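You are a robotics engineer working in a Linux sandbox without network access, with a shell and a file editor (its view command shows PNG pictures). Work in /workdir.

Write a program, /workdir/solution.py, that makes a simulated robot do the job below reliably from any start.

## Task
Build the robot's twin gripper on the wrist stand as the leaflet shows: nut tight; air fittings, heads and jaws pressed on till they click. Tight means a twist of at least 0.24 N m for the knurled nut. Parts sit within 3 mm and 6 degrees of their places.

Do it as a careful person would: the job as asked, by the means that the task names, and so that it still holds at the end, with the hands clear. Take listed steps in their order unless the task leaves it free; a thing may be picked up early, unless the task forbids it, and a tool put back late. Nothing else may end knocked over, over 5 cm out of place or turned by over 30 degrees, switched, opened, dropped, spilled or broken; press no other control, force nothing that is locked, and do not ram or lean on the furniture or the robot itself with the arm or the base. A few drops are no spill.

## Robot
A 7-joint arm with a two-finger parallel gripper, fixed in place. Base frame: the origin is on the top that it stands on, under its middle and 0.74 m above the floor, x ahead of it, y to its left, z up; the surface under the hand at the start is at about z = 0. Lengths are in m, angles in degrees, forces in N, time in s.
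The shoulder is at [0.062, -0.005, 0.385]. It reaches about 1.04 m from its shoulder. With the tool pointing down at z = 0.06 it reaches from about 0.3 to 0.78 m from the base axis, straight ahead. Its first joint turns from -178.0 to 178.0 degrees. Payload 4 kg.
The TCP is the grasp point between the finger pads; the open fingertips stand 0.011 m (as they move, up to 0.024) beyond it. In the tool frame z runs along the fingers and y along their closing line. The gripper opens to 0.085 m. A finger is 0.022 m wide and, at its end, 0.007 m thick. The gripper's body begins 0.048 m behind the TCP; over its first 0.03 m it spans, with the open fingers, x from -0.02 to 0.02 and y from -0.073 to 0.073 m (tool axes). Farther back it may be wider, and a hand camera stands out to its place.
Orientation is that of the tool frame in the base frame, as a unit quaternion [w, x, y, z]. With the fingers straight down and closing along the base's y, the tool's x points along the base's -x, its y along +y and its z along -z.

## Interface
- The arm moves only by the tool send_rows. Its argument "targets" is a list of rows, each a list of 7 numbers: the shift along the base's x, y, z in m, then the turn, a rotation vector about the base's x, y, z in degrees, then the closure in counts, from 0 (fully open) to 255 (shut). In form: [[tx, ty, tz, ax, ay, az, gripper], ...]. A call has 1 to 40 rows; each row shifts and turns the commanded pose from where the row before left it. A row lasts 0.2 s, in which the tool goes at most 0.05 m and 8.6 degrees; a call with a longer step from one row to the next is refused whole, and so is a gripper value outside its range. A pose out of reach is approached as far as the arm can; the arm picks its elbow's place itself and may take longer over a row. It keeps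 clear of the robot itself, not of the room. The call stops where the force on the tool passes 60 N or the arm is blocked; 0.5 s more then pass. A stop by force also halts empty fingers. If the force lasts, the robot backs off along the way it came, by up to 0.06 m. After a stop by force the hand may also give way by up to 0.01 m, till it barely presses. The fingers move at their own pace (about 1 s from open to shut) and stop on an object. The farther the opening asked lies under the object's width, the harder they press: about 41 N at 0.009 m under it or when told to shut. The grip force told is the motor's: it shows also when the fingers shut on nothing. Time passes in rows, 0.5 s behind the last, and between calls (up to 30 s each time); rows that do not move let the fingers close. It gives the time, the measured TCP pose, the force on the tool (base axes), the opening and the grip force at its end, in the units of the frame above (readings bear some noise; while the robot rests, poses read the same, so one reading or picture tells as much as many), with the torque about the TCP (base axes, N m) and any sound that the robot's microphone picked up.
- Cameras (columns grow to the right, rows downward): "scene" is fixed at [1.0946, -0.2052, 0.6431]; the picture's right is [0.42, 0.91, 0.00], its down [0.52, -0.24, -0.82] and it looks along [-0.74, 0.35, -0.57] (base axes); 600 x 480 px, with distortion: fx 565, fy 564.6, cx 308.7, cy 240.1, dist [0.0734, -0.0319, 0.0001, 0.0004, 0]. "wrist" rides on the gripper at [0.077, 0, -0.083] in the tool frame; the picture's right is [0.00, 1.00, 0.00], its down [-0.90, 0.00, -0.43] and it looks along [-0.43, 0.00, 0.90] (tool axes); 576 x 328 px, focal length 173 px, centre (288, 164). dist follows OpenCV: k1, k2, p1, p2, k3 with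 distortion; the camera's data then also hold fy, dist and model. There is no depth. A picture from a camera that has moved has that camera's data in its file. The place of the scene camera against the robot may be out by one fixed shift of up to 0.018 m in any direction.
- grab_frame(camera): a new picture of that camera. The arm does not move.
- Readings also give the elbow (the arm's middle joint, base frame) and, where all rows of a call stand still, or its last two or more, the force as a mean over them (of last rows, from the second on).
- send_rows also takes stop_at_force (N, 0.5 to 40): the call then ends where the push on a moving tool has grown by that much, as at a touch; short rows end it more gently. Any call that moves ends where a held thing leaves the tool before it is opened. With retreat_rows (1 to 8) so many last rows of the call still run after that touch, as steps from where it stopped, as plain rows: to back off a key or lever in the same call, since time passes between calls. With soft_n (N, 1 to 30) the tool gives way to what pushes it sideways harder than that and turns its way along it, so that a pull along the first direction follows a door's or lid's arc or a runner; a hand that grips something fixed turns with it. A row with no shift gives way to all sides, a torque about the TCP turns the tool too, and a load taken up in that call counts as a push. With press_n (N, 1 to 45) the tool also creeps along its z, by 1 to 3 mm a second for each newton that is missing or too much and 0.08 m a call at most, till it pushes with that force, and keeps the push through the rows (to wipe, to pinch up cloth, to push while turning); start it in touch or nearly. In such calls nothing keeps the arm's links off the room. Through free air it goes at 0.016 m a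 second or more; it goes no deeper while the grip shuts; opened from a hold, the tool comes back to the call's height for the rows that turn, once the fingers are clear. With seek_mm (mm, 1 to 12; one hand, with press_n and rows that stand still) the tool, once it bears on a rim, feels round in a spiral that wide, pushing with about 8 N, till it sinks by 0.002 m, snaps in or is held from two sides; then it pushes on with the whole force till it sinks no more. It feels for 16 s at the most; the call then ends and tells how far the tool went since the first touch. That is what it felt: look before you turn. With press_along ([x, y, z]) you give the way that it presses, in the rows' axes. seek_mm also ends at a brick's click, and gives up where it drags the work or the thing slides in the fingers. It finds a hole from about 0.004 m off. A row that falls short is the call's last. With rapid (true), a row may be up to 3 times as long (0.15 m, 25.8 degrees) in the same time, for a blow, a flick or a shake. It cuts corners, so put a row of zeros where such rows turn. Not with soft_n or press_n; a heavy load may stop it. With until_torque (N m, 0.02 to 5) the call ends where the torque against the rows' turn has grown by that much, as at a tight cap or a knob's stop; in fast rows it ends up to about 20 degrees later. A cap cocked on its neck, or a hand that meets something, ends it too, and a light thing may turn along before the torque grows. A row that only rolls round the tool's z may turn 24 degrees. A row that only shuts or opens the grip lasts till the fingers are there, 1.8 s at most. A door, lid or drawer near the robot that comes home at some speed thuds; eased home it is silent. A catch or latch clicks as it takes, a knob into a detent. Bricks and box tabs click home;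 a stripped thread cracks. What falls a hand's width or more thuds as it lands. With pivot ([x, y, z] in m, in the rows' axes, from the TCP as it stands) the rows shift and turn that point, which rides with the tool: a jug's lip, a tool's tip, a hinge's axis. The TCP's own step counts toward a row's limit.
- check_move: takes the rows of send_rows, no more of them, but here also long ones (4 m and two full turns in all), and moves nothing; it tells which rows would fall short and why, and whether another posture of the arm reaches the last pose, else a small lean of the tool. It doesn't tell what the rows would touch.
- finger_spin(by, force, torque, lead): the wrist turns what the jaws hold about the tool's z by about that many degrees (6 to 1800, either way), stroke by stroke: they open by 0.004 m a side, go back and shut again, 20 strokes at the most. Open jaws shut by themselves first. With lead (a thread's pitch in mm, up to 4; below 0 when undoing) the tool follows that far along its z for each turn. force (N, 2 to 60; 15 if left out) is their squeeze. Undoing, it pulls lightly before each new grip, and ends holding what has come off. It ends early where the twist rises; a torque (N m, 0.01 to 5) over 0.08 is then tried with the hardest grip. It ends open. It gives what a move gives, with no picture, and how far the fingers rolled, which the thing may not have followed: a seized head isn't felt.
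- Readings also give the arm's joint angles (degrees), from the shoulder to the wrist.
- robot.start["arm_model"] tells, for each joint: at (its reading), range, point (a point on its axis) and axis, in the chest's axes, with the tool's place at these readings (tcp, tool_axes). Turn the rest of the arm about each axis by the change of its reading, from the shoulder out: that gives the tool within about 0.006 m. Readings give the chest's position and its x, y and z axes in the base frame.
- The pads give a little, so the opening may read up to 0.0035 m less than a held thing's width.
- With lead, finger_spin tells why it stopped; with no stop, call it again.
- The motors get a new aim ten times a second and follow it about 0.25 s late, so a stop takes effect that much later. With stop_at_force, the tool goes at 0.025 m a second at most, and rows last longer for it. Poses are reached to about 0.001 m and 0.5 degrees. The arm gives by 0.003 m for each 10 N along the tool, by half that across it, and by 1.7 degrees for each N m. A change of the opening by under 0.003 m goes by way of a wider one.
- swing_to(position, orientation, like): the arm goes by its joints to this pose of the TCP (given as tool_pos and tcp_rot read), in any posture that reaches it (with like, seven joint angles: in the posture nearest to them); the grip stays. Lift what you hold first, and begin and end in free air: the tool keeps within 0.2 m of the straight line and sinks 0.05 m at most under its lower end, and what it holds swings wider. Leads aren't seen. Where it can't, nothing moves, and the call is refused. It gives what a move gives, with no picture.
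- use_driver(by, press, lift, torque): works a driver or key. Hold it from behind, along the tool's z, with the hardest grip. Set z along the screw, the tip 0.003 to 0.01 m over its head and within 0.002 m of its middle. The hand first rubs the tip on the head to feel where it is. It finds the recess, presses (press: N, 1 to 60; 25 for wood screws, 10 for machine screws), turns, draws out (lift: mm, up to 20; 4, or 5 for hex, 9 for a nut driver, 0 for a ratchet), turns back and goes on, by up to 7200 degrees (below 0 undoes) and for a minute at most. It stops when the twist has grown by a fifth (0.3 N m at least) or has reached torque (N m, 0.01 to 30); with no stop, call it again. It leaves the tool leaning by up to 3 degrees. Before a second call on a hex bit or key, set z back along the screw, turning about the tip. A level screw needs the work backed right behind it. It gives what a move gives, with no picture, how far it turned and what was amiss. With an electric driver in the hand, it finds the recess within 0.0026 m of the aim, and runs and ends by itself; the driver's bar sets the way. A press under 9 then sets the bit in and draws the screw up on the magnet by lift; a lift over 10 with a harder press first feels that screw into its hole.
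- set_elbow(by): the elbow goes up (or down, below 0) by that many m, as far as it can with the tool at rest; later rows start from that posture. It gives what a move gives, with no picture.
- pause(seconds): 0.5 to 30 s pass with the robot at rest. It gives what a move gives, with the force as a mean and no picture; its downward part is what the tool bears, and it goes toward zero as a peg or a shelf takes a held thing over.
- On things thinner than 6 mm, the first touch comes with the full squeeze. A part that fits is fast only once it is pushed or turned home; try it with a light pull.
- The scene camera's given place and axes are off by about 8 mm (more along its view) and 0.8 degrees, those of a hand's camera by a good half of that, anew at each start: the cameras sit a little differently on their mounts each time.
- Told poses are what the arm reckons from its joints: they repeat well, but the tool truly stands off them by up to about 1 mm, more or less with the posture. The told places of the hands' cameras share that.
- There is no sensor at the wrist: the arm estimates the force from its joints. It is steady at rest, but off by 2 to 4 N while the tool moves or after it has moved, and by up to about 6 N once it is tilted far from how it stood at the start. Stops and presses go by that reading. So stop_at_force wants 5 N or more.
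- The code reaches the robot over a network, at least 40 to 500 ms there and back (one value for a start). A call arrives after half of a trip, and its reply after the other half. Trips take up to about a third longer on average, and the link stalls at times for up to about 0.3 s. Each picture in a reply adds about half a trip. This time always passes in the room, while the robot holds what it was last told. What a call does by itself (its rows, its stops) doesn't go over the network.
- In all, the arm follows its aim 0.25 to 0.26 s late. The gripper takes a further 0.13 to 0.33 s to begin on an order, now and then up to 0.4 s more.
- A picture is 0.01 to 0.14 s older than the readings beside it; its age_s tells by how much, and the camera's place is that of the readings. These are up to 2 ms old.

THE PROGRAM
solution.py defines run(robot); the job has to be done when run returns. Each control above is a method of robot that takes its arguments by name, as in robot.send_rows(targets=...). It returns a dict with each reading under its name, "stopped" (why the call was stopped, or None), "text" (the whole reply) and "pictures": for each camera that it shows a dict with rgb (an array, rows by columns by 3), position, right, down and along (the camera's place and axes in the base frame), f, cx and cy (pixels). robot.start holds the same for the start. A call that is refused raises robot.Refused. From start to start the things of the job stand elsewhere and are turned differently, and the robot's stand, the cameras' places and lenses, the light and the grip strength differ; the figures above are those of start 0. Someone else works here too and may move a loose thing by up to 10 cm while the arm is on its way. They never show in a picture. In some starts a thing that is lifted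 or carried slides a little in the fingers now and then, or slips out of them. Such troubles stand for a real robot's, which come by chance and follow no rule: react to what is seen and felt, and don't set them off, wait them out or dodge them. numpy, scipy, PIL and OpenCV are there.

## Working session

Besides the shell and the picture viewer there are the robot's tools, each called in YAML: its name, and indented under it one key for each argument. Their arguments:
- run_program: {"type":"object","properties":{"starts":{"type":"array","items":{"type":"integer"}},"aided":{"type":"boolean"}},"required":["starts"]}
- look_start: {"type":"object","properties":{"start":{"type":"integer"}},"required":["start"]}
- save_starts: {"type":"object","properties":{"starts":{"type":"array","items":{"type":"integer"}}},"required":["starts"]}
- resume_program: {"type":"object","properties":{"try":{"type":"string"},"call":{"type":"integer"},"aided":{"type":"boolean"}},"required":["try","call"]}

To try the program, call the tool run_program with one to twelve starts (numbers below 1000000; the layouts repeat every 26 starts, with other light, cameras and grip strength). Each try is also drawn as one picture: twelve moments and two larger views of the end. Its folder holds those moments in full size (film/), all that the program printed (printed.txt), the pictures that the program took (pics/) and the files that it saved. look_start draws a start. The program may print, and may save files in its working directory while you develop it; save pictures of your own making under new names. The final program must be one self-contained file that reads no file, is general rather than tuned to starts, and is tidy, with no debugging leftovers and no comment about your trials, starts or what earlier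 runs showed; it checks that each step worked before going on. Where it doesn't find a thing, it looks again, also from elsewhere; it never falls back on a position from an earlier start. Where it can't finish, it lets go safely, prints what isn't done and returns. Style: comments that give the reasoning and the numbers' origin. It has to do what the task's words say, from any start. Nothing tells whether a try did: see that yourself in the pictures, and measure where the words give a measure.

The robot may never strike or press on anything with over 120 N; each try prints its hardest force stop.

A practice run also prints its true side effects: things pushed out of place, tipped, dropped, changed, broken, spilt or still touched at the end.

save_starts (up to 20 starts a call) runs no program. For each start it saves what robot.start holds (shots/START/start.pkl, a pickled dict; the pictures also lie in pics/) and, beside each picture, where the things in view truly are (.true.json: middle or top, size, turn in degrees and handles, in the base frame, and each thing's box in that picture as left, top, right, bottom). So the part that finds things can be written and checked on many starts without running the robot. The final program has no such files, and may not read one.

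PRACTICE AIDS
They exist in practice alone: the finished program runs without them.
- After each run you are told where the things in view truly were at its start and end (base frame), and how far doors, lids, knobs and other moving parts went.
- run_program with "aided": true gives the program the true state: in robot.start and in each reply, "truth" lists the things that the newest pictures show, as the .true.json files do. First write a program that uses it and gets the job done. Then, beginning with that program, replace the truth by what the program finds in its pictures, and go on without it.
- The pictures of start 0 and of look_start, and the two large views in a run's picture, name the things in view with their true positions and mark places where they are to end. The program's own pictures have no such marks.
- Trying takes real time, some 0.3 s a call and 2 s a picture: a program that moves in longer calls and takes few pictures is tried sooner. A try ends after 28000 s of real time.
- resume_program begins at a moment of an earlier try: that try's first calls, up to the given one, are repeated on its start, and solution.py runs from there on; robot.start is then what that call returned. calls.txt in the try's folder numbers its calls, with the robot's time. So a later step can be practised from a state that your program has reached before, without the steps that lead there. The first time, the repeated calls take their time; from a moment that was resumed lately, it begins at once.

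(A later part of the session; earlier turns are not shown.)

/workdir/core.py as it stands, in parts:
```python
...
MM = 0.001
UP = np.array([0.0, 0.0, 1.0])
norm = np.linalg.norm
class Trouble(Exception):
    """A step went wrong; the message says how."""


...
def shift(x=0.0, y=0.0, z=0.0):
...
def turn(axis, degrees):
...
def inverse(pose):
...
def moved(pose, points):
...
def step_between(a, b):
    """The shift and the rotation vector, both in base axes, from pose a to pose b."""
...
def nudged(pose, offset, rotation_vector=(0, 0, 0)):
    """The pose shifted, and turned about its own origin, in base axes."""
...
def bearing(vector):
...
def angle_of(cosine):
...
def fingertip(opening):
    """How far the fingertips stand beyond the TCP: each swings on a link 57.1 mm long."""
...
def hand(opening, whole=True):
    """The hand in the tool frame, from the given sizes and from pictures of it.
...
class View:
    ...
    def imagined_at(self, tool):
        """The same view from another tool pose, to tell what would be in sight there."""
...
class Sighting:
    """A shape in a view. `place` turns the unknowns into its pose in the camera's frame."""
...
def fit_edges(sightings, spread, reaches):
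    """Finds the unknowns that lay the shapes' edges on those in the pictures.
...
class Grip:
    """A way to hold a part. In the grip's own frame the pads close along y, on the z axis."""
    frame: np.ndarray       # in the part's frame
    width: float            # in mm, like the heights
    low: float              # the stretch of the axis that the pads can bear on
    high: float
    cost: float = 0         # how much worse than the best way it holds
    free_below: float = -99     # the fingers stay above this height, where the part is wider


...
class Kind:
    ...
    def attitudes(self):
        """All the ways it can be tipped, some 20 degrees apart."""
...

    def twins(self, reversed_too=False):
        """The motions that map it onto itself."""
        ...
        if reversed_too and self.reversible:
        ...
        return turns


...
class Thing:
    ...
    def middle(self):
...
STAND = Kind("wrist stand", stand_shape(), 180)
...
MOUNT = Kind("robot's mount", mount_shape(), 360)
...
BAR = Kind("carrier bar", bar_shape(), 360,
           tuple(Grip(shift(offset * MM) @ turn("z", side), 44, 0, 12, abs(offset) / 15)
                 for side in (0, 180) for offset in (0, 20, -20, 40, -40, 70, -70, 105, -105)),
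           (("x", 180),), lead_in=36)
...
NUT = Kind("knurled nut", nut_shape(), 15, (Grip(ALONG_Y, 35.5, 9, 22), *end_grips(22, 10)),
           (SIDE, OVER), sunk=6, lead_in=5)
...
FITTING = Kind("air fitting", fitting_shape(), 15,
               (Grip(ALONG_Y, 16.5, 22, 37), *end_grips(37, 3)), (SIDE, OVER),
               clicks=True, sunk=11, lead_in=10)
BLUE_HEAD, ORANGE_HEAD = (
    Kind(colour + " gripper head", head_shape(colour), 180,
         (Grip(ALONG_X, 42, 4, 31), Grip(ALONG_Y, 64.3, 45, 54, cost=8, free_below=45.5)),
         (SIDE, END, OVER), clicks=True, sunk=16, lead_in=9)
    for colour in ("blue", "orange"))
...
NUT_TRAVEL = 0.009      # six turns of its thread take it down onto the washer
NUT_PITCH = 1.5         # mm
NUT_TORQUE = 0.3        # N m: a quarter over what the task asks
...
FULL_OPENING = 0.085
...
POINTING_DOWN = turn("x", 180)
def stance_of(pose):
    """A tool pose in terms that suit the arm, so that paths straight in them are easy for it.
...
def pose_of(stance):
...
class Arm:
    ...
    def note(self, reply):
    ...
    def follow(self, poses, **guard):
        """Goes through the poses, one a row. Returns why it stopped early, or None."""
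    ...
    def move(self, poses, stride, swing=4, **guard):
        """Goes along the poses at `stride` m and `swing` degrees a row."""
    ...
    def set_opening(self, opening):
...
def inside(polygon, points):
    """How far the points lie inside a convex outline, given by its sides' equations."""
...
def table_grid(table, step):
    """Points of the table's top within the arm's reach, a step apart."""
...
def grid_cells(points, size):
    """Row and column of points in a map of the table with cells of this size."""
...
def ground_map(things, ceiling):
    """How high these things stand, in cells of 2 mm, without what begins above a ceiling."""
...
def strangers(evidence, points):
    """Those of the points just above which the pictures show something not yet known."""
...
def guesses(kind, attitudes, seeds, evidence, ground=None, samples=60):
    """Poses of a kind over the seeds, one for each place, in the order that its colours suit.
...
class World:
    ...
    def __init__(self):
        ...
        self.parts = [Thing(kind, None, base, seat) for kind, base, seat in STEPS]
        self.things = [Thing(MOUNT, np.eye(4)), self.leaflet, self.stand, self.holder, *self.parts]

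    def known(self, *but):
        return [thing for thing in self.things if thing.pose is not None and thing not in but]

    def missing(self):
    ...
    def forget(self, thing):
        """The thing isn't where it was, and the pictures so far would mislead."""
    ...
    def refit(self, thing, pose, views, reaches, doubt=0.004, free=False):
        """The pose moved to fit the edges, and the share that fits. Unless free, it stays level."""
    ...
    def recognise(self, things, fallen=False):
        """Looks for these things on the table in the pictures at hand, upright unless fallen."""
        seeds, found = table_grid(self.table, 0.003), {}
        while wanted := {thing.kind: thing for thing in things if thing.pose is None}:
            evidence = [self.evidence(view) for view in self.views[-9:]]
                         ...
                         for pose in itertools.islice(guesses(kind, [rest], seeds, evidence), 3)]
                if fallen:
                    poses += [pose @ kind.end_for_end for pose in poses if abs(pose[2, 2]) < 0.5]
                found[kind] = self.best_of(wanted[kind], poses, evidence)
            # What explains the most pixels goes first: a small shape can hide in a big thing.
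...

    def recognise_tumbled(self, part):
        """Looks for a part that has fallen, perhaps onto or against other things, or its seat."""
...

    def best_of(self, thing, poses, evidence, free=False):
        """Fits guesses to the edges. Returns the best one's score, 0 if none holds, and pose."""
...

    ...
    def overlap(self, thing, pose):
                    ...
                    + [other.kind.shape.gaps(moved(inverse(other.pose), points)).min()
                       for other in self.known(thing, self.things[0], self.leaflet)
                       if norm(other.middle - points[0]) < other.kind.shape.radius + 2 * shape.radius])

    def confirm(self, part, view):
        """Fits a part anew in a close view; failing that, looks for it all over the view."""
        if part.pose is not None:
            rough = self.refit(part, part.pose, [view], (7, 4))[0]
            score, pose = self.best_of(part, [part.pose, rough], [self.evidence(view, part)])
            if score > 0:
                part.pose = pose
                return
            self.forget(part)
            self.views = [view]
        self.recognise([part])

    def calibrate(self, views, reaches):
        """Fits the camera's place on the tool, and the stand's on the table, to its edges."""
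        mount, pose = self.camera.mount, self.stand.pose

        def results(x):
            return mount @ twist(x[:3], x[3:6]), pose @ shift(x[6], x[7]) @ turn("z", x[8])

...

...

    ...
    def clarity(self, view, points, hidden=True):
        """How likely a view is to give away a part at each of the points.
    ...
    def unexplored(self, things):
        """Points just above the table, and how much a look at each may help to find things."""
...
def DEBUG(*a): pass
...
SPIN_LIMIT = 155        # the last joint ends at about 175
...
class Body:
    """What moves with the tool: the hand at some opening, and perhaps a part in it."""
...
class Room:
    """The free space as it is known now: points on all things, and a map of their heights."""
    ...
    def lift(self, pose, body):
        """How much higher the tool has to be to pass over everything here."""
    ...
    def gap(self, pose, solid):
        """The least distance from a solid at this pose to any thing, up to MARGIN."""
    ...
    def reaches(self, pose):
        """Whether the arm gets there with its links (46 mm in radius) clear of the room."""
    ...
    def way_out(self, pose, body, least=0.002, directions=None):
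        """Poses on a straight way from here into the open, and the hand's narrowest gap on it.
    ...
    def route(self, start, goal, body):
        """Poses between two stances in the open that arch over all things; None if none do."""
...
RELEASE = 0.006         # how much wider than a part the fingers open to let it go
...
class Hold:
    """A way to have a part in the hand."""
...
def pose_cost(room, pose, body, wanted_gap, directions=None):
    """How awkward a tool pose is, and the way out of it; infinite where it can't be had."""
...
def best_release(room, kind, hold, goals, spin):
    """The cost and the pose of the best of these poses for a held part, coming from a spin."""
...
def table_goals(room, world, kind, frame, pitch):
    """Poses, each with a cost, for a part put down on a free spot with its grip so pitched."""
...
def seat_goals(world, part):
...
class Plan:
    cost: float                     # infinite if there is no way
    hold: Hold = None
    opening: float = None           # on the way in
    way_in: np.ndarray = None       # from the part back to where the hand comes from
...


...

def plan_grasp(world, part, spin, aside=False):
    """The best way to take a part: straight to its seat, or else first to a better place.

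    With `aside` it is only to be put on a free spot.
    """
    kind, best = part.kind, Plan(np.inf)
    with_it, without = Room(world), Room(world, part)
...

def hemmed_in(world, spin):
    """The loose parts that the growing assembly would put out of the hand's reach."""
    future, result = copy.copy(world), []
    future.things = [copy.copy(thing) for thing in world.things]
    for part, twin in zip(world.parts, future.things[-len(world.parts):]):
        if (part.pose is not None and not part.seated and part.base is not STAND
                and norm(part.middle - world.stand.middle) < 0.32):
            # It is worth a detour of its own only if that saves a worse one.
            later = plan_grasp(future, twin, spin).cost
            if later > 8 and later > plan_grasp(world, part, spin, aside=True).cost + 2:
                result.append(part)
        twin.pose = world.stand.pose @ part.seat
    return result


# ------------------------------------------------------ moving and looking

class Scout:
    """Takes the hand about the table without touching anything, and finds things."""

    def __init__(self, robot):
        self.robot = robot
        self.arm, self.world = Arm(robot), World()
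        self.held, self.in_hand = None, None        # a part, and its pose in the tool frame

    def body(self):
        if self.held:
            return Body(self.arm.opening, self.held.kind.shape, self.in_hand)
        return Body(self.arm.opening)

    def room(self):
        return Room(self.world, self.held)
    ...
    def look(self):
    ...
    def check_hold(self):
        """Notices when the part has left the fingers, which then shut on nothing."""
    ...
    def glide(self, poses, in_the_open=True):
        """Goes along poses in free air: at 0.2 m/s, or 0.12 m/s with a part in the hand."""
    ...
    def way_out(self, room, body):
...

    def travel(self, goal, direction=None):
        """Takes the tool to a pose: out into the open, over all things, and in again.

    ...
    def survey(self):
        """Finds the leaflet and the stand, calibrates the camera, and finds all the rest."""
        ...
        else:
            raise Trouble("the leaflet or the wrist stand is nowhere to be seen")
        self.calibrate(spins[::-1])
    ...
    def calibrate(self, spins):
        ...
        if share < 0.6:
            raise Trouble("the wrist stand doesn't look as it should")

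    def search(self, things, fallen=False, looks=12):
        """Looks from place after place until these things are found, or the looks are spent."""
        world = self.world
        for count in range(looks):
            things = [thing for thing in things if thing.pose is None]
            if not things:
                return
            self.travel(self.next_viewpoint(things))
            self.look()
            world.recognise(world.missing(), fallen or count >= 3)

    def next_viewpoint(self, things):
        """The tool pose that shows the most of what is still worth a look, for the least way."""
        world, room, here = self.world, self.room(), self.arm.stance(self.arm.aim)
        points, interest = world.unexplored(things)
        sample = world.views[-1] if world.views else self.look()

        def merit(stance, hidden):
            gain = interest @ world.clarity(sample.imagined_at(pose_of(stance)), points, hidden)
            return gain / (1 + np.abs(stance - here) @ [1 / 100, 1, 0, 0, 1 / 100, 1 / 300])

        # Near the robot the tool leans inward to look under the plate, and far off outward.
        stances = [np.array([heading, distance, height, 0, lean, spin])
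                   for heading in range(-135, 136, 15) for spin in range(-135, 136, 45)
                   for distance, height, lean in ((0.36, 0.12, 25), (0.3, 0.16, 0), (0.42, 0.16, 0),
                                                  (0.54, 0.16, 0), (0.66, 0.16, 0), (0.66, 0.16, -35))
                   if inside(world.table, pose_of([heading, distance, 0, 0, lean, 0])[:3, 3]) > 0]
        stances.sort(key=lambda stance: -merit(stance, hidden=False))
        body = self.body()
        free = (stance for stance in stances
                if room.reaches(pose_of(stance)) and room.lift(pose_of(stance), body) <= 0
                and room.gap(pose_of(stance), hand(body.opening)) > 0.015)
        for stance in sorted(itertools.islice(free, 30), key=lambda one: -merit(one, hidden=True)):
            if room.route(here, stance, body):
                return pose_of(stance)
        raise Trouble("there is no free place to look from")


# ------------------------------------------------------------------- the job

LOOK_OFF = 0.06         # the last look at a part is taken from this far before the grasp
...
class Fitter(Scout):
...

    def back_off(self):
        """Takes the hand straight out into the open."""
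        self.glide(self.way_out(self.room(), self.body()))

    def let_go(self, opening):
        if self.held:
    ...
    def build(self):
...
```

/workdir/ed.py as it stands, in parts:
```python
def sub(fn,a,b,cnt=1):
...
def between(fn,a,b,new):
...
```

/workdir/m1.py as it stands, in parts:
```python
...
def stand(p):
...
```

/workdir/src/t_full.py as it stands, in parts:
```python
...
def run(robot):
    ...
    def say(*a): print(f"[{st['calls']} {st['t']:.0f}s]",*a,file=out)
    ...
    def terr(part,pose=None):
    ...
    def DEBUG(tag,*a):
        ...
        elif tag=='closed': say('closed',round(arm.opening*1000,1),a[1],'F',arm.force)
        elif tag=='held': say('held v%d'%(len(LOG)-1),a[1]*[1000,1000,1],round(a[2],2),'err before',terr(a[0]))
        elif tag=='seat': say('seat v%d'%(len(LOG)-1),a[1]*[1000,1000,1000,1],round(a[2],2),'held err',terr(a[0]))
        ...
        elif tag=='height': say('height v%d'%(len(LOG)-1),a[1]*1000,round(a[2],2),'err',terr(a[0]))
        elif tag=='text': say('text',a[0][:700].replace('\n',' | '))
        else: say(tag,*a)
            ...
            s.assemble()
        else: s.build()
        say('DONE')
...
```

```bash
cd /workdir && grep -h -E "height|STEP" runs/016_start14*/log.txt | awk '/STEP/{n=$4" "$5} /height/{print n, $0}' | cut -c1-120; grep -h -E "held v|seat v" runs/016_start144/log.txt | cut -c1-150 | head -40
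```

```text
thick dowel [45 83s] height v11 [-0.2  0.5 -1.7] 0.77 err (array([ 0.9, -0.6,  0. ]), 0)
thin dowel [58 104s] height v14 [ 0.3  0.  -0.7] 0.72 err (array([-0.1, -0.3,  0. ]), 0)
carrier bar [73 133s] height v18 [ 0.1  0.8 -0.5] 0.78 err (array([-0.1, -0.5, -0.5]), -0.2)
thick washer [90 159s] height v22 [-0.3  0.5 -1.4] 0.77 err (array([-0.1, -0.5,  0. ]), 0)
knurled nut [115 375s] height v26 [ 0.1 -0.9  2.9] 0.86 err (array([ 0.9, -0.5,  0. ]), 0)
air fitting [133 402s] height v30 [-0.2  1.4  0.9] 0.83 err (array([ 1. , -1.8, -0.5]), 0)
air fitting [162 442s] height v36 [ 0.5  0.4 -0.4] 0.82 err (array([-0.3, -0.1, -0.5]), 0)
blue gripper [185 478s] height v40 [-0.4  1.7 -0.2] 0.84 err (array([ 0.8, -0.8, -0.5]), -0.2)
orange gripper [207 511s] height v44 [ 0.1  1.3 -0.3] 0.82 err (array([-0.1, -0.1, -0.5]), -0.2)
black vee [226 540s] height v47 [-0.2  1.3  0.9] 0.85 err (array([ 1.1, -1. ,  0. ]), -0.2)
black vee [240 561s] height v50 [0.8 0.9 3.1] 0.68 err (array([ 0.6, -1.7,  0. ]), -0.2)
white vee [256 587s] height v53 [0.6 0.1 0.3] 0.93 err (array([ 0.2, -0.2,  0. ]), -0.2)
thick dowel [46 88s] height v10 [0.1 0.5 1.5] 0.81 err (array([-0.8, -0.7,  0. ]), 0)
thin dowel [59 112s] height v13 [ 0.2 -0.2  0.6] 0.83 err (array([-0.8, -0.8,  0. ]), 0)
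thick dowel [44 82s] height v10 [0.2 0.5 1.2] 0.82 err (array([ 0.2, -0.2,  0. ]), 0)
thin dowel [57 108s] height v13 [ 0.2 -0.2  0. ] 0.87 err (array([0.3, 0. , 0. ]), 0)
thick dowel [54 110s] height v15 [ 0.3 -0.4 -0.6] 0.8 err (array([0.1, 0.2, 0. ]), 0)
[40 75s] held v10 [-0.1  0.6  0.7] 0.77 err before (array([ 0.3,  0.2, -0.6]), 0)
[40 75s] seat v10 [-0.7 -0.3 -0.  -0. ] 0.86 held err (array([-0. , -0.2, -0.5]), 0)
[53 97s] held v13 [0.8 0.4 0.6] 0.79 err before (array([0.2, 0.2, 0.6]), 0)
[53 97s] seat v13 [-0.2 -0.5  0.3 -0.1] 0.84 held err (array([ 0.1, -0.1, -0.1]), 0)
[66 123s] held v16 [3.9 0.4 1. ] 0.82 err before (array([ 1. , -0.2,  3.3]), -0.1)
[66 123s] seat v16 [-0.3 -0.1  0.   0.4] 0.96 held err (array([ 0.8, -0.4, -0.7]), -0.1)
[68 124s] held v17 [0. 0. 0.] 0.81 err before (array([ 0.1, -0.2,  0. ]), 0.4)
[68 124s] seat v17 [-0.4 -0.3  0.1  0.6] 0.96 held err (array([ 0.1, -0.2,  0. ]), 0.4)
[81 147s] held v20 [1.5 1.2 1.5] 0.88 err before (array([ 0.2,  0.1, -0.2]), 0)
[81 147s] seat v20 [-0.6 -0.4 -0.5  0.4] 0.86 held err (array([-0.5, -0.6, -1.7]), 0)
[83 148s] held v21 [0.3 0.3 0.3] 0.86 err before (array([-0.4, -1. , -1.9]), 0)
[83 148s] seat v21 [-0.7 -0.6 -0.3  0.4] 0.87 held err (array([-0.6, -1.2, -2.2]), 0)
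[98 172s] held v24 [ 0.2  0.3 -0.9] 0.84 err before (array([1. , 1.3, 0.6]), 0)
[98 172s] seat v24 [-0.7 -0.7 -0.6  0.4] 0.87 held err (array([0.7, 1. , 0.4]), 0)
[107 183s] seat v25 [-0.7 -0.6 -0.4  0.4] 0.89 held err (array([ 0.9, -0.5,  0. ]), 0)
[124 392s] held v28 [1.1 0.8 1.4] 0.82 err before (array([ 0.3, -0.2, -0.1]), 0)
[124 392s] seat v28 [-0.9 -1.4 -0.2  0.4] 0.9 held err (array([-0.3, -0. , -1.2]), 0)
[126 393s] held v29 [0.9 0.8 0.2] 0.88 err before (array([-0.6, -0.1, -0.7]), 0)
[126 393s] seat v29 [-0.5 -1.9 -0.3  0.4] 0.86 held err (array([-1.3,  0.1, -1.7]), 0)
[155 432s] held v35 [0.9 0.6 0.6] 0.81 err before (array([ 1. , -0.1, -0.4]), 0)
[155 432s] seat v35 [-1.3  0.5 -0.5  0.2] 0.81 held err (array([ 0.6, -0.3, -1.2]), 0)
[174 460s] held v39 [ 0.9  0.9 -0.3] 0.77 err before (array([ 0.1,  0.4, -0.4]), -0.3)
[174 460s] seat v39 [-0.9 -1.3 -0.2  0.5] 0.93 held err (array([-0.6,  1. , -1.3]), -0.3)
[196 496s] held v42 [2.9 0.8 5.1] 0.43 err before (array([ 0.4, -0. ,  6.2]), -0.3)
[196 496s] seat v42 [-1.2 -0.3 -0.1  0.6] 0.81 held err (array([0.2, 0.2, 3.5]), -0.3)
[198 498s] held v43 [-0.4  0.7  1.3] 0.44 err before (array([ 0. , -0.3,  3.8]), 0.4)
[198 498s] seat v43 [-1.3 -0.5  0.1  0.3] 0.77 held err (array([-0.3,  0.1,  4.2]), 0.4)
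[219 530s] held v46 [0.8 0.5 0.3] 0.76 err before (array([ 0.8,  0. , -0.5]), -0.3)
[219 530s] seat v46 [-0.8 -0.9  0.   0.4] 0.86 held err (array([ 0.4,  0.4, -1.3]), -0.3)
[235 554s] held v49 [0.4 1.1 0.3] 0.61 err before (array([-0.1,  0.3, -0.1]), -0.2)
[235 554s] seat v49 [-1.3 -1.8 -0.3  0.2] 0.76 held err (array([-0.9,  1.1, -0.5]), -0.2)
[251 580s] held v52 [ 0.3  0.5 -0.2] 0.91 err before (array([ 0.8, -0.2,  0.3]), 0.7)
[251 580s] seat v52 [-0.5  0.2 -0.3  0.1] 0.76 held err (array([ 0.5, -0.5, -0. ]), 0.7)
[265 603s] held v55 [1.5 1.1 1. ] 0.79 err before (array([-0.2,  0.3, -0.5]), -0.0)
[265 603s] seat v55 [-1.2 -0.3 -0.3 -0.2] 0.78 held err (array([-1. ,  1.1, -2. ]), -0.0)
[276 634s] held v56 [-0.8  0.1  1.4] 0.76 err before (array([-0.4,  1. , -2.2]), 0.2)
[276 634s] seat v56 [-0.5 -0.6  0.1 -0.3] 0.41 held err (array([-0.5,  1. , -1.5]), 0.2)
[278 636s] held v57 [0.  0.  0.1] 0.78 err before (array([-0.9,  1.6, -1.2]), -0.3)
[278 636s] seat v57 [-1.3  0.5 -0.1 -0.2] 0.39 held err (array([-1. ,  1.6, -1.2]), -0.3)
[289 668s] held v58 [-0.1  0.2  0.9] 0.77 err before (array([-0.1,  0.9, -1.3]), -0.4)
```

```bash
cd /workdir && cat > /tmp/e3.py <<'EOF'
from ed import *
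sub('10_geometry.py','''    """A step went wrong; the message says how."""
''','''    """Something went wrong that another try may mend; the message says what."""


class Stuck(Exception):
    """There is no way to go on; the message says why."""
''')
# ---- planner limit
sub('65_holds.py','def plan_grasp(world, part, spin, aside=False):','def plan_grasp(world, part, spin, aside=False, limit=np.inf):')
sub('65_holds.py','''    With `aside` it is only to be put on a free spot.
    """
    kind, best = part.kind, Plan(np.inf)''','''    With `aside` it is only to be put on a free spot. Ways that cost over `limit` aren't sought.
    """
    kind, best = part.kind, Plan(limit)''')
sub('65_holds.py','''    cost: float                     # infinite if there is no way
    hold: Hold = None
''','''    cost: float
    hold: Hold = None               # None if there is no way
''')
between('65_holds.py','def hemmed_in',None,'''def hemmed_in(world, spin):
    """The loose parts near the stand that would be awkward to take once the assembly grows."""
    future, result = world.imagined(), []
    for part, double in zip(world.parts, future.parts):
        if (part.pose is not None and not part.seated and part.base is not STAND
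                and norm(part.middle - world.stand.middle) < 0.32
                and plan_grasp(future, double, spin, limit=8).hold is None):
            result.append(part)
        double.pose = world.stand.pose @ part.seat
    return result


def place_for(world, part, hold, pitch, spin):
    """Where to put a held part down, such that it can be taken further from there."""
    room, future = Room(world, part), world.imagined()
    double = future.parts[world.parts.index(part)]
    goals, options = table_goals(room, world, part.kind, hold.frame, pitch), []
    while len(options) < 6:
        cost, double.pose = best_release(room, part.kind, hold, goals, spin)
        if double.pose is None:
            break
        # A free spot leaves room for any upright part, but a lying one needs a leaning hand.
        further = 0 if double.pose[2, 2] > 0.5 else plan_grasp(future, double, 0, limit=25).cost
        options.append((cost + further, double.pose))
        if further < 14:
            break
        goals = [goal for goal in goals if goal[0][:3, 2] @ double.pose[:3, 2] < 0.8]
    return min(options, key=lambda option: option[0], default=(0, None))[1]


''')
# ---- world
sub('50_world.py','''    def known(self, *but):''','''    def imagined(self):
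        """A copy in which things can be moved about."""
        world = copy.copy(self)
        world.things = [copy.copy(thing) for thing in self.things]
        world.parts = world.things[-len(self.parts):]
        return world

    def known(self, *but):''')
sub('50_world.py','''        while wanted := {thing.kind: thing for thing in things if thing.pose is None}:''','''        while wanted := {thing.kind: thing for thing in things[::-1] if thing.pose is None}:''')
sub('50_world.py','''                if fallen:
                    poses += [pose @ kind.end_for_end for pose in poses if abs(pose[2, 2]) < 0.5]
''','''                poses = [other for pose in poses for other in kind.mistakable(pose)]
''')
between('50_world.py','    def recognise_tumbled','    def best_of','''    def recognise_tumbled(self, part, place):
        """Looks around a place for a part that may have fallen onto or against other things."""
        kind = part.kind
        self.recognise([part] + self.missing(), fallen=True)
        flat, part.pose = part.pose, None
        views = sorted(self.views, key=lambda view: norm(view.pose[:3, 3] - place))[:4]
        evidence = [self.evidence(view) for view in views]
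        poses = [nudged(self.stand.pose @ part.seat, UP * height * MM)
                 for height in range(0, kind.lead_in + 1, 5)]
        things = self.known(self.mount, self.leaflet)
        # It may lie beneath the stand's disc and the bar, which begin 42 mm up, or on top.
        for ceiling, lowest in ((0.04, 0), (1, 0.04)):
            ground = ground_map(things, ceiling)
            away = cv2.distanceTransform(np.uint8(ground <= lowest), cv2.DIST_L2, 3) * 2 * MM
            seeds = table_grid(self.table, 0.003)
            cells = grid_cells(seeds, 2 * MM)
            seeds[:, 2] = ground[cells]
            seeds = strangers(evidence, seeds[(away[cells] < kind.shape.radius)
                                              & (norm((seeds - place)[:, :2], axis=1) < 0.2)])
            if len(seeds):
                poses += [other for pose in itertools.islice(
                    guesses(kind, kind.attitudes(), seeds, evidence, ground), 6)
                          for other in kind.mistakable(pose)]
        score, pose = self.best_of(part, poses, evidence, free=True)
        # A pose that is free to tip always fits a little better.
        if flat is not None and self.best_of(part, [flat], evidence)[0] >= 0.85 * score:
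            part.pose = flat
        elif score > 0:
            part.pose = kind.rolled_level(pose)

    def oddest_place(self, but):
        """Where the most is seen that isn't accounted for, away from these places; or None."""
        points = strangers([self.evidence(view) for view in self.views],
                           table_grid(self.table, 0.005))
        points = points[cdist(points, np.reshape(but, (-1, 3)) * [1, 1, 0]).min(1, initial=1) > 0.08]
        return points[(cdist(points, points) < 0.015).sum(1).argmax()] if len(points) else None

''')
sub('50_world.py','''        self.things = [Thing(MOUNT, np.eye(4)), self.leaflet, self.stand, self.holder, *self.parts]''','''        self.mount = Thing(MOUNT, np.eye(4))
        self.things = [self.mount, self.leaflet, self.stand, self.holder, *self.parts]''')
sub('50_world.py','self.known(thing, self.things[0], self.leaflet)','self.known(thing, self.mount, self.leaflet)')
between('50_world.py','    def confirm','    def calibrate','''    def confirm(self, part, view):
        """Fits a part anew in a close view; failing that, looks for it all over the view."""
        if part.pose is not None:
            # One view tells where a part is on the table, but not how it leans on something.
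            free = not part.kind.lies_flat(part.pose)
            views = self.views[-4:] if free else [view]
            rough = self.refit(part, part.pose, views, (7, 4), free=free)[0]
            score, pose = self.best_of(part, [part.pose, rough],
                                       [self.evidence(one, part) for one in views], free)
            if score > 0:
                part.pose = pose
                return
            self.forget(part)
            self.views = [view]
        self.recognise([part])

''')
# ---- things
sub('35_things.py','''    def twins(self''','''    def lies_flat(self, pose):
        return np.abs(pose[2, :3]).max() > 0.9999 and moved(pose, self.shape.corners)[:, 2].min() < MM

    def rolled_level(self, pose):
        """For a round kind, the same pose with its y level."""
        return pose @ turn("z", bearing(pose[2]) * (self.period == 15))

    def mistakable(self, pose):
        """A pose, and others that differ from it in their edges more than in their colours."""
        result = [pose]
        if self.period == 180 and self.shape.radius < 0.03:
            result += [pose @ turn("z", degrees) for degrees in (45, 90, 135)
                       if abs(pose[2, 2]) > 0.9]
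        if abs(pose[2, 2]) < 0.9 and not self.reversible:
            result.append(pose @ self.end_for_end)
        return result

    def twins(self''')
# ---- scout
between('70_scout.py','    def search(self',None,'''    def search(self, things, fallen=False, looks=12):
        """Looks from place after place until these things are found, or the looks are spent."""
        world = self.world
        # Near the robot the tool leans inward to look under the plate, and far off outward.
        stances = [np.array([heading, distance, height, 0, lean, spin])
                   for heading in range(-120, 121, 15) for spin in range(-135, 136, 45)
                   for distance, height, lean in ((0.36, 0.12, 25), (0.33, 0.16, 0), (0.43, 0.16, 0),
                                                  (0.54, 0.16, 0), (0.66, 0.16, 0), (0.66, 0.16, -35))
                   if inside(world.table, pose_of([heading, distance, 0, 0, lean, 0])[:3, 3]) > 0]
        for count in range(looks):
            things = [thing for thing in things if thing.pose is None]
            if not things:
                return
            points, interest = world.unexplored(things)
            self.look_from(stances, lambda view, hidden: world.clarity(view, points, hidden) @ interest)
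            world.recognise(things + world.missing(), fallen or count >= 3)

    def look_around(self, place):
        """Looks at a place from three sides, close up."""
        world, place = self.world, place * [1, 1, 0] + UP * 0.015
        stances = [stance_of(shift(*place) @ turn("z", side) @ turn("y", lean) @ shift(z=distance)
                             @ turn("z", spin) @ POINTING_DOWN)
                   for side in range(0, 360, 30) for lean in (0, 25, 50)
                   for distance in (0.1, 0.16, 0.24) for spin in (0, 180)]
        points = place + [(x, y, 0) for x, y in itertools.product(np.arange(-3, 4) / 50, repeat=2)]
        interest, sides = np.ones(len(points)), []

        def gain(view, hidden):
            sight = view.pose[:3, 3] - place
            # Views 45 degrees apart tell as much of depth as they do of the rest.
            novelty = min([45] + [angle_of(side @ sight / norm(sight)) for side in sides]) + 5
            return world.clarity(view, points, hidden) @ interest * novelty / norm(sight)

        for _ in range(3):
            view = self.look_from(stances, gain)
            interest *= 1 - 0.7 * world.clarity(view, points)
            sides.append((view.pose[:3, 3] - place) / norm(view.pose[:3, 3] - place))

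    def look_from(self, stances, gain):
        """Looks from the free stance whose view gains the most, for the least way."""
        room, body, here = self.room(), self.body(), self.arm.stance(self.arm.aim)
        sample = self.world.views[-1] if self.world.views else self.look()

        def demerit(stance, hidden=False):
            way = np.abs(stance - here) @ [1 / 100, 1, 0, 1 / 100, 1 / 100, 1 / 300]
            return -gain(sample.imagined_at(pose_of(stance)), hidden) / (1 + way)

        def is_free(stance):
            pose = pose_of(stance)
            return (abs(stance[5]) < SPIN_LIMIT and room.reaches(pose) and room.lift(pose, body) <= 0
                    and room.gap(pose, hand(body.opening)) > 0.015)

        # What things hide takes longer to work out, so it is done for the best few alone.
        best = itertools.islice(filter(is_free, sorted(stances, key=demerit)), 30)
        for stance in sorted(best, key=partial(demerit, hidden=True)):
            if room.route(here, stance, body):
                self.travel(pose_of(stance))
                return self.look()
        raise Trouble("there is no free place to look from")

    def recover(self, part):
        """Finds a part that has fallen or been moved, or that hasn't been seen at all."""
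        world, places = self.world, []
        self.back_off()
        self.arm.set_opening(FULL_OPENING)
        for attempt in range(5):
            place = world.oddest_place(places) if attempt % 3 else part.last_seen
            # It may have been taken for a part of the same colours: the dowels differ in size alone.
            for other in world.parts if attempt == 2 else ():
                if (other.pose is not None and not other.seated and other.kind is not part.kind
                        and other.kind.shape.made_of == part.kind.shape.made_of):
                    world.forget(other)
                    place = other.last_seen
            if place is not None:
                places.append(place)
                self.look_around(place)
                world.recognise_tumbled(part, place)
            self.search([part], fallen=True, looks=4)
            DEBUG("recovered", part, attempt)
            if part.pose is not None:
                return
        raise Stuck(f"the {part.kind.name} is nowhere to be seen")


''')
sub('70_scout.py','raise Trouble("the leaflet or','raise Stuck("the leaflet or')
sub('70_scout.py','raise Trouble("the wrist stand doesn','raise Stuck("the wrist stand doesn')
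EOF
python /tmp/e3.py && cat > src/80_fitter.py <<'EOF'
# ------------------------------------------------------------------- the job

LOOK_OFF = 0.06         # the last look at a part is taken from this far before the grasp
HOVER = 0.012           # and that at its seat from this far above the first touch
# The arm gives by 3 mm for each 10 N, so aiming this far below a seat presses with 13 N. A catch
# takes at about 3 N and opens as easily; less than this lets the opening fingers drag it open.
PRELOAD = 0.004


class Fitter(Scout):
    """Picks the parts up and fits them."""

    def __init__(self, robot):
        super().__init__(robot)
        self.plan = None            # by which the part in the hand was taken
        self.as_grasped = None      # its pose in the tool frame at that moment
        self.catch_in_doubt = False

    def spin(self):
        return self.arm.stance(self.arm.aim)[5]

    def take(self, part, aside):
        """Finds a part and grasps it."""
        arm, world = self.arm, self.world
        for _ in range(4):
            if part.pose is None:
                self.recover(part)
            plan, planned_at = plan_grasp(world, part, self.spin(), aside), part.pose
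            if plan.hold is None:
                self.make_room(part, aside)
                continue
            relative = plan.hold.frame @ plan.hold.tool
            arm.set_opening(plan.opening)
            self.travel(nudged(part.pose @ relative, plan.way_in * LOOK_OFF), plan.way_in)
            world.confirm(part, self.look())
            DEBUG("confirm", part, planned_at, plan)
            if part.pose is not None:
                offset, rotation = step_between(planned_at @ relative, part.pose @ relative)
                if norm(offset) < 0.005 and norm(rotation) < 6:
                    self.close_on(part, plan)
                    return
        raise Trouble(f"the {part.kind.name} doesn't stay where it is seen")

    def make_room(self, part, aside):
        """Puts the loose part that is nearest to this one aside."""
        near = [other for other in self.world.parts
                if other is not part and other.pose is not None and not other.seated
                and norm(other.middle - part.middle) < other.kind.shape.radius + 0.12]
        if aside or not near:
            raise Stuck(f"there is no way to grasp the {part.kind.name} where it is")
        self.fit(min(near, key=lambda other: norm(other.middle - part.middle)), aside=True)

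    def close_on(self, part, plan):
        arm, hold = self.arm, plan.hold
        grasp = part.pose @ hold.frame @ hold.tool
        arm.move([nudged(grasp, plan.way_in * LOOK_OFF * 0.8)], 0.01)
        stopped = arm.move([grasp], 0.005, stop_at_force=10)
        if not stopped:
            arm.set_opening(0)
        DEBUG("closed", part, stopped)
        # The pads give, so the opening reads up to 3.5 mm less than the width.
        if stopped or not -3.7 < arm.opening / MM - hold.grip.width < 2.5:
            part.tries.append(grasp)
            arm.set_opening(plan.opening)
            arm.move([nudged(grasp, plan.way_in * LOOK_OFF)], 0.01)
            self.world.forget(part)
            raise Trouble(f"the grasp on the {part.kind.name} failed")
        # The pads centre the part and square it; in their own plane it stays as it stood.
        seen = inverse(arm.pose) @ part.pose @ hold.frame
        frame = inverse(hold.tool)
        frame = turn("y", bearing(frame[::2, 2]) - bearing(seen[::2, 2])) @ frame
        frame[:3, 3] = seen[:3, 3] * [1, 0, 1]
        self.held, self.plan = part, plan
        self.in_hand = self.as_grasped = frame @ inverse(hold.frame)
        self.world.views, part.tries = [], []

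    def let_go(self, pose):
        """Opens the fingers and takes the hand away from the part, which is to stay at this pose."""
        self.held.pose, self.held = pose, None
        self.arm.set_opening(max(self.arm.opening, self.plan.hold.grip.width * MM) + RELEASE)
        self.back_off()

    def refit_held(self, view):
        """Sees whether the part has slid or turned between the pads."""
        down = -self.arm.pose[2, :3] * [1, 0, 1]
        down /= norm(down)
        pads = shift(z=fingertip(view.opening) - 0.01)
        back = inverse(self.world.camera.mount)

        def in_hand(x):
            slide = down * x[0] + np.cross(down, [0, 1, 0]) * x[1]
            return shift(*slide) @ pads @ turn("y", x[2]) @ inverse(pads) @ self.as_grasped

        def fit(start, spread, reaches):
            sighting = Sighting(view, self.held.kind.shape, lambda x: back @ in_hand(x + start), [])
            unknowns, share = fit_edges([sighting], spread, reaches)
            return unknowns + start, share

        # If it hasn't, the grasp tells its pose better than this view does.
        still = fit((0, 0, 0), (0.0005, 0.0005, 0.5), (2, 1.5))
        slid = max((fit((slide * MM, 0, degrees), (0.003, 0.002, 4), (5, 3, 2, 1.5))
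                    for slide in (0, 3, 6, 9) for degrees in (0, -8, 8)), key=lambda one: one[1])
        unknowns, share = slid if slid[1] > still[1] + 0.1 else still
        DEBUG("held", self.held, unknowns, share, still, slid)
        self.in_hand = in_hand(unknowns)
        self.held.pose = self.arm.pose @ self.in_hand

    def seat_seen(self, part, view):
        """The part's seat, measured in this view on what it goes onto.

        Taken from the posture in which the part goes in, this cancels the arm's own errors.
        """
        world = self.world
        base = next(thing for thing in world.things if thing.kind is part.base)
        seat = world.stand.pose @ part.seat

        def motion(x):
            return seat @ shift(*x[:3]) @ turn("z", x[3]) @ inverse(seat)

        sightings = world.sightings(base, [view], lambda x: motion(x) @ base.pose)
        unknowns, share = fit_edges(sightings, (0.0015, 0.0015, 0.0007, 0.7), (4, 2.5, 1.5))
        DEBUG("seat", part, unknowns, share)
        return motion(unknowns) @ seat

    def hold_now(self):
        frame = self.plan.hold.frame
        return Hold(self.plan.hold.grip, frame, inverse(self.in_hand @ frame), 0)

    def set_down(self):
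        """Puts the held part on a free spot, to be taken better from there."""
        goal = place_for(self.world, self.held, self.hold_now(), self.plan.pitch, self.spin())
        if goal is None:
            raise Stuck(f"there is no place to put the {self.held.kind.name} down")
        self.travel(nudged(goal @ inverse(self.in_hand), UP * 0.025), UP)
        self.refit_held(self.view())
        tool = goal @ inverse(self.in_hand)
        self.arm.move([nudged(tool, UP * 0.01)], 0.006, 3)
        self.arm.move([nudged(tool, UP * -0.0015)], 0.002, stop_at_force=12)
        self.check_hold()
        DEBUG("push", self.held, tool)
        self.let_go(goal)

    def line_up(self, part):
        """Brings the held part just above its seat. Returns the tool's pose with it seated."""
        goal = best_release(self.room(), part.kind, self.hold_now(),
                            seat_goals(self.world, part), self.spin())[1]
        if goal is None:
            raise Trouble(f"the {part.kind.name} can't be fitted as it is held")
        twin = inverse(self.world.stand.pose @ part.seat) @ goal
        above = UP * (part.kind.lead_in * MM + HOVER)
        self.travel(nudged(goal @ inverse(self.in_hand), above), UP)
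        for _ in range(3):
            view = self.view()
            self.refit_held(view)
            tool = self.seat_seen(part, view) @ twin @ inverse(self.in_hand)
            offset, rotation = step_between(self.arm.pose, nudged(tool, above))
            if norm(offset) < 0.003 and norm(rotation) < 1.5:
                break
            self.arm.move([nudged(tool, above)], 0.006, 3)
            self.check_hold()
        return tool

    def push_home(self, part, tool):
        """Lowers the held part into its seat by feel. Returns whether it got there."""
        arm, kind = self.arm, part.kind

        def lower(goal, stride=0.002, **guard):
            arm.move([nudged(tool, UP * goal)], stride, **guard)
            self.check_hold()
            return (arm.pose - tool)[2, 3]

        lower(kind.lead_in * MM + 0.004, 0.004)
        # After a stop by force the hand gives way, which would pull a catch open again. So for
        # a part that clicks, the guarded moves end above the catch.
        goal, entered = (0.003, 0.0055) if kind.clicks else (-0.0015, 0.0025)
        for force in (10, 15, 20):
            height = lower(goal, stop_at_force=force)
            DEBUG("push", part, tool)
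            if height < entered:
                break
            # A chamfer pushes the hand toward the hole.
            tool = nudged(tool, (arm.pose - arm.aim)[:3, 3] * [1.5, 1.5, 0])
            lower(height + 0.002)
        else:
            arm.follow([arm.aim] * 10, press_n=12, seek_mm=4, press_along=[0, 0, -1])
            self.check_hold()
            DEBUG("push", part, tool)
            arm.aim, tool = arm.pose, nudged(tool, (arm.pose - tool)[:3, 3] * [1, 1, 0])
            if (arm.pose - tool)[2, 3] > entered:
                return False
        if kind.clicks:
            lower(-PRELOAD)
            if "snap" not in arm.sounds:
                lower(-2 * PRELOAD)
            DEBUG("push", part, tool)
        return True

    def insert(self, part):
        for _ in range(3):
            if self.push_home(part, self.line_up(part)):
                part.seated = True
                self.let_go(self.world.stand.pose @ part.seat)
                return
            self.arm.move([nudged(self.arm.aim, UP * (part.kind.lead_in * MM + HOVER))], 0.004)
            self.check_hold()
        raise Trouble(f"the {part.kind.name} won't go into its seat")

    def tighten(self, nut):
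        """Runs the nut down its thread with the fingers, till it is tight."""
        arm, grip = self.arm, NUT.grips[0]
        # The fingertips start level with the knurl's lower edge, and follow it down.
        hold = Hold(grip, np.eye(4), shift(z=grip.low * MM + fingertip(grip.width * MM))
                    @ POINTING_DOWN, 0)
        arm.set_opening(grip.width * MM + 0.016)
        goal = best_release(self.room(), NUT, hold, seat_goals(self.world, nut), 0)[1]
        if goal is None:
            raise Stuck("the fingers can't get at the nut")
        self.travel(nudged(goal @ hold.tool, UP * 0.04), UP)
        twin = inverse(self.world.stand.pose @ nut.seat) @ goal
        tool = self.seat_seen(nut, self.view()) @ twin @ hold.tool
        arm.move([nudged(tool, UP * 0.02), tool], 0.005, stop_at_force=10)
        for _ in range(6):
            arm.note(self.robot.finger_spin(by=1800, force=15, torque=NUT_TORQUE, lead=NUT_PITCH))
            arm.aim = arm.pose
            DEBUG("text", arm.text[-300:])
            if "torque asked" in arm.text:
                break
        tight = "torque asked" in arm.text
        arm.set_opening(grip.width * MM + 0.016)
        self.back_off()
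        if not tight:
            raise Trouble("the nut doesn't get tight")
        nut.pose = nudged(self.world.stand.pose @ nut.seat, UP * -NUT_TRAVEL)

    def check_seated(self, part):
        """Sees that a fitted part has stayed in its seat."""
        view, pose = self.view(), part.pose
        fits = [fit_edges(self.world.sightings(part, [view],
                                               lambda x: nudged(pose, x + UP * raised)),
                          (0.001, 0.001, 0.002), (3, 2, 1.5)) + (raised,)
                for raised in np.arange(0, part.kind.lead_in + 5, 4) * MM]
        unknowns, share, raised = max(fits, key=lambda fit: fit[1] - 10 * fit[2])
        DEBUG("height", part, unknowns + UP * raised, share)
        # One view gives the height to some 3 mm, and meets over 0.65 of a seated part's edges.
        if share < 0.5 or unknowns[2] + raised > 0.005:
            self.world.forget(part)
            raise Trouble(f"the {part.kind.name} didn't stay in its seat")

    def press_catches(self):
        """Presses all that clicks home with the fingertips, which can't drag it out again."""
        arm, room = self.arm, self.room()
        for part in self.world.parts:
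            if not part.seated or not part.kind.clicks or part.base is not BAR:
                continue
            # A head is pressed on both its tenons, or on both its jaws, 28 mm from its middle.
            opening = 0 if part.kind is FITTING else 0.049
            top = max(moved(other.pose, other.kind.shape.corners)[:, 2].max()
                      for other in self.world.parts
                      if other is part or (other.seated and other.base is part.kind))
            tools = [shift(*part.pose[:2, 3], top + fingertip(opening)) @ POINTING_DOWN
                     @ turn("z", side - bearing(self.world.stand.pose[:, 0])) for side in (0, 180)]
            tool = min(tools, key=lambda tool: pose_cost(room, nudged(tool, UP * 0.015),
                                                         Body(opening), 0.003, [UP])[0])
            arm.set_opening(opening)
            self.travel(nudged(tool, UP * 0.015), UP)
            arm.move([nudged(tool, UP * -PRELOAD)], 0.002)
            DEBUG("push", part, tool)
            self.back_off()

    def fit(self, part, aside=False):
        """Does one step of the leaflet, or only puts a part aside; after a mishap it tries again."""
        for _ in range(10):
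            try:
                if self.held:
                    self.set_down()
                if not part.seated:
                    self.take(part, aside)
                    if not self.plan.to_seat:
                        self.set_down()
                        if aside:
                            return
                        continue
                    self.insert(part)
                if part.kind is NUT:
                    self.tighten(part)
                self.check_seated(part)
                self.check_catches(part)
                return
            except Trouble as trouble:
                print(f"Trying again: {trouble}.")
        raise Stuck(f"the {part.kind.name} couldn't be fitted")

    def check_catches(self, part):
        """A catch that wasn't heard to take, or was heard to open, is pressed once more."""
        sounds, self.arm.sounds = self.arm.sounds, ""
        self.catch_in_doubt |= "pop" in sounds or (part.kind.clicks and "snap" not in sounds)
        jaws = sum(other.seated and other.base in (BLUE_HEAD, ORANGE_HEAD)
                   for other in self.world.parts)
        # Pressed on one jaw alone, a head would tip.
        if self.catch_in_doubt and jaws % 2 == 0:
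            self.press_catches()
            self.catch_in_doubt = False

    def assemble(self):
        for part in self.world.parts:
            if part.seated:
                continue
            DEBUG("step", part)
            for other in hemmed_in(self.world, self.spin()) if part.kind is BAR else ():
                with contextlib.suppress(Stuck):
                    self.fit(other, aside=True)
            self.fit(part)

    def withdraw(self):
        """Leaves nothing in the hand, and the hand clear of everything."""
        if self.held:
            with contextlib.suppress(Trouble, Stuck):
                self.set_down()
        if self.held:
            # With no free spot to be had, it goes straight down till it rests on something.
            self.arm.move([nudged(self.arm.aim, UP * -self.arm.aim[2, 3])], 0.005, stop_at_force=8)
            self.let_go(self.arm.pose @ self.in_hand)
        if self.world.wall is not None:
            self.back_off()


EOF
cat > src/90_run.py <<'EOF'
def run(robot):
    fitter = Fitter(robot)
    try:
        fitter.survey()
        fitter.assemble()
    except (Trouble, Stuck, robot.Refused) as reason:
        print(f"Giving up: {reason}.")
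    with contextlib.suppress(Trouble, robot.Refused):
        fitter.withdraw()
    left = [part.kind.name for part in fitter.world.parts if not part.seated]
    print(f"Not fitted: {', '.join(left)}." if left else "The twin gripper is built.")
EOF
python - <<'EOF'
from ed import *
sub('70_scout.py','    def travel(self','''    def back_off(self):
        """Takes the hand straight out into the open."""
        self.glide(self.way_out(self.room(), self.body()))

    def travel(self''')
sub('t_full.py',"else: s.build()","else: s.survey(); s.assemble()")
sub('t_full.py',"'err before',terr(a[0]))","'slid' if a[1] is a[4][0] else '',a[4][0]*[1000,1000,1],round(a[3][1],2),round(a[4][1],2),'err before',terr(a[0]))")
sub('t_full.py',"        elif tag=='text':","        elif tag=='recovered': p=a[0].pose; say('recovered v%d'%(len(LOG)-1),a[0].kind.name,a[1],None if p is None else (p[:3,3]*1000,'up',p[2,:3].round(2).tolist(),'flat',a[0].kind.lies_flat(p),'err',terr(a[0])),'cpu',round(time.process_time()))\n        elif tag=='text':")
EOF
./build.sh src/t_full.py && python -m pyflakes core.py 2>&1 | head; export OMP_NUM_THREADS=1; (python t3.py 130 131 132 133 134 135 136 016_start144 016_start145 > /tmp/a.txt 2>&1 & python t3.py 015_start137 138 139 140 141 142 143 016_start146 016_start147 > /tmp/b.txt 2>&1; wait; cat /tmp/a.txt /tmp/b.txt | cut -c1-260)
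```

```text
python3.13: No module named pyflakes
130 4 0.83 stand [450.  195.1] 0.1 1 [] leaf [-1.  0.] med 0.6 [] 22 s
131 4 0.88 stand [500.6 244.9] -0.0 1 [] leaf [-0.  0.] med 0.9 [] 25 s
132 4 0.84 stand [299.9 245.3] 0.3 1 ['thick dowel'] leaf [0. 0.] med 1.2 [('thin dowel', ([131.7, -213.7], 0))] 26 s
133 8 0.81 stand [ 399.8 -154.8] -0.1 0 [] leaf [1. 0.] med 0.9 [('white vee jaw', ([1.4, -3.4], -11.9))] 25 s
134 8 0.78 stand [ 456.4 -109.7] -45.0 1 [] leaf [ 0. -0.] med 0.7 [] 33 s
135 4 0.87 stand [399.8 245.4] -0.6 1 ['black vee jaw'] leaf [0. 0.] med 2.5 [] 20 s
136 4 0.85 stand [ 456.7 -109.6] -45.2 1 ['thick dowel'] leaf [ 0. -0.] med 1.2 [] 27 s
016_start144 4 0.87 stand [386.  321.6] -135.1 0 [] leaf [ 0. -0.] med 0.9 [] 23 s
016_start145 4 0.85 stand [399.2 244.2] -0.0 0 [] leaf [-1.  0.] med 1.3 [] 24 s
015_start137 4 0.86 stand [350.1 245. ] 0.1 0 [] leaf [0. 0.] med 0.7 [] 21 s
138 4 0.82 stand [399.8 245.5] -0.6 0 [] leaf [0. 0.] med 1.9 [] 21 s
139 4 0.81 stand [314.4 462.8] -135.0 1 [] leaf [-0. -0.] med 0.8 [] 23 s
140 4 0.83 stand [549.7 205.6] -179.4 0 [] leaf [-0. -0.] med 2.1 [] 20 s
141 4 0.85 stand [351.2 195.6] 0.1 1 [] leaf [ 0. -0.] med 2.2 [('white vee jaw', ([5.5, 3.4], -1.2))] 23 s
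142 4 0.82 stand [500.   44.9] -0.4 1 ['black vee jaw'] leaf [-1.  0.] med 1.6 [] 21 s
143 4 0.87 stand [349.7 244.9] -0.1 0 [] leaf [ 0. -0.] med 0.7 [] 23 s
016_start146 4 0.78 stand [527.2 250.9] -135.0 1 ['thin dowel'] leaf [ 0. -0.] med 0.7 [] 20 s
016_start147 4 0.81 stand [ 145.1 -399.8] -90.0 5 ['thick dowel', 'black vee jaw'] leaf [ 0. -0.] med 0.6 [] 41 s
```

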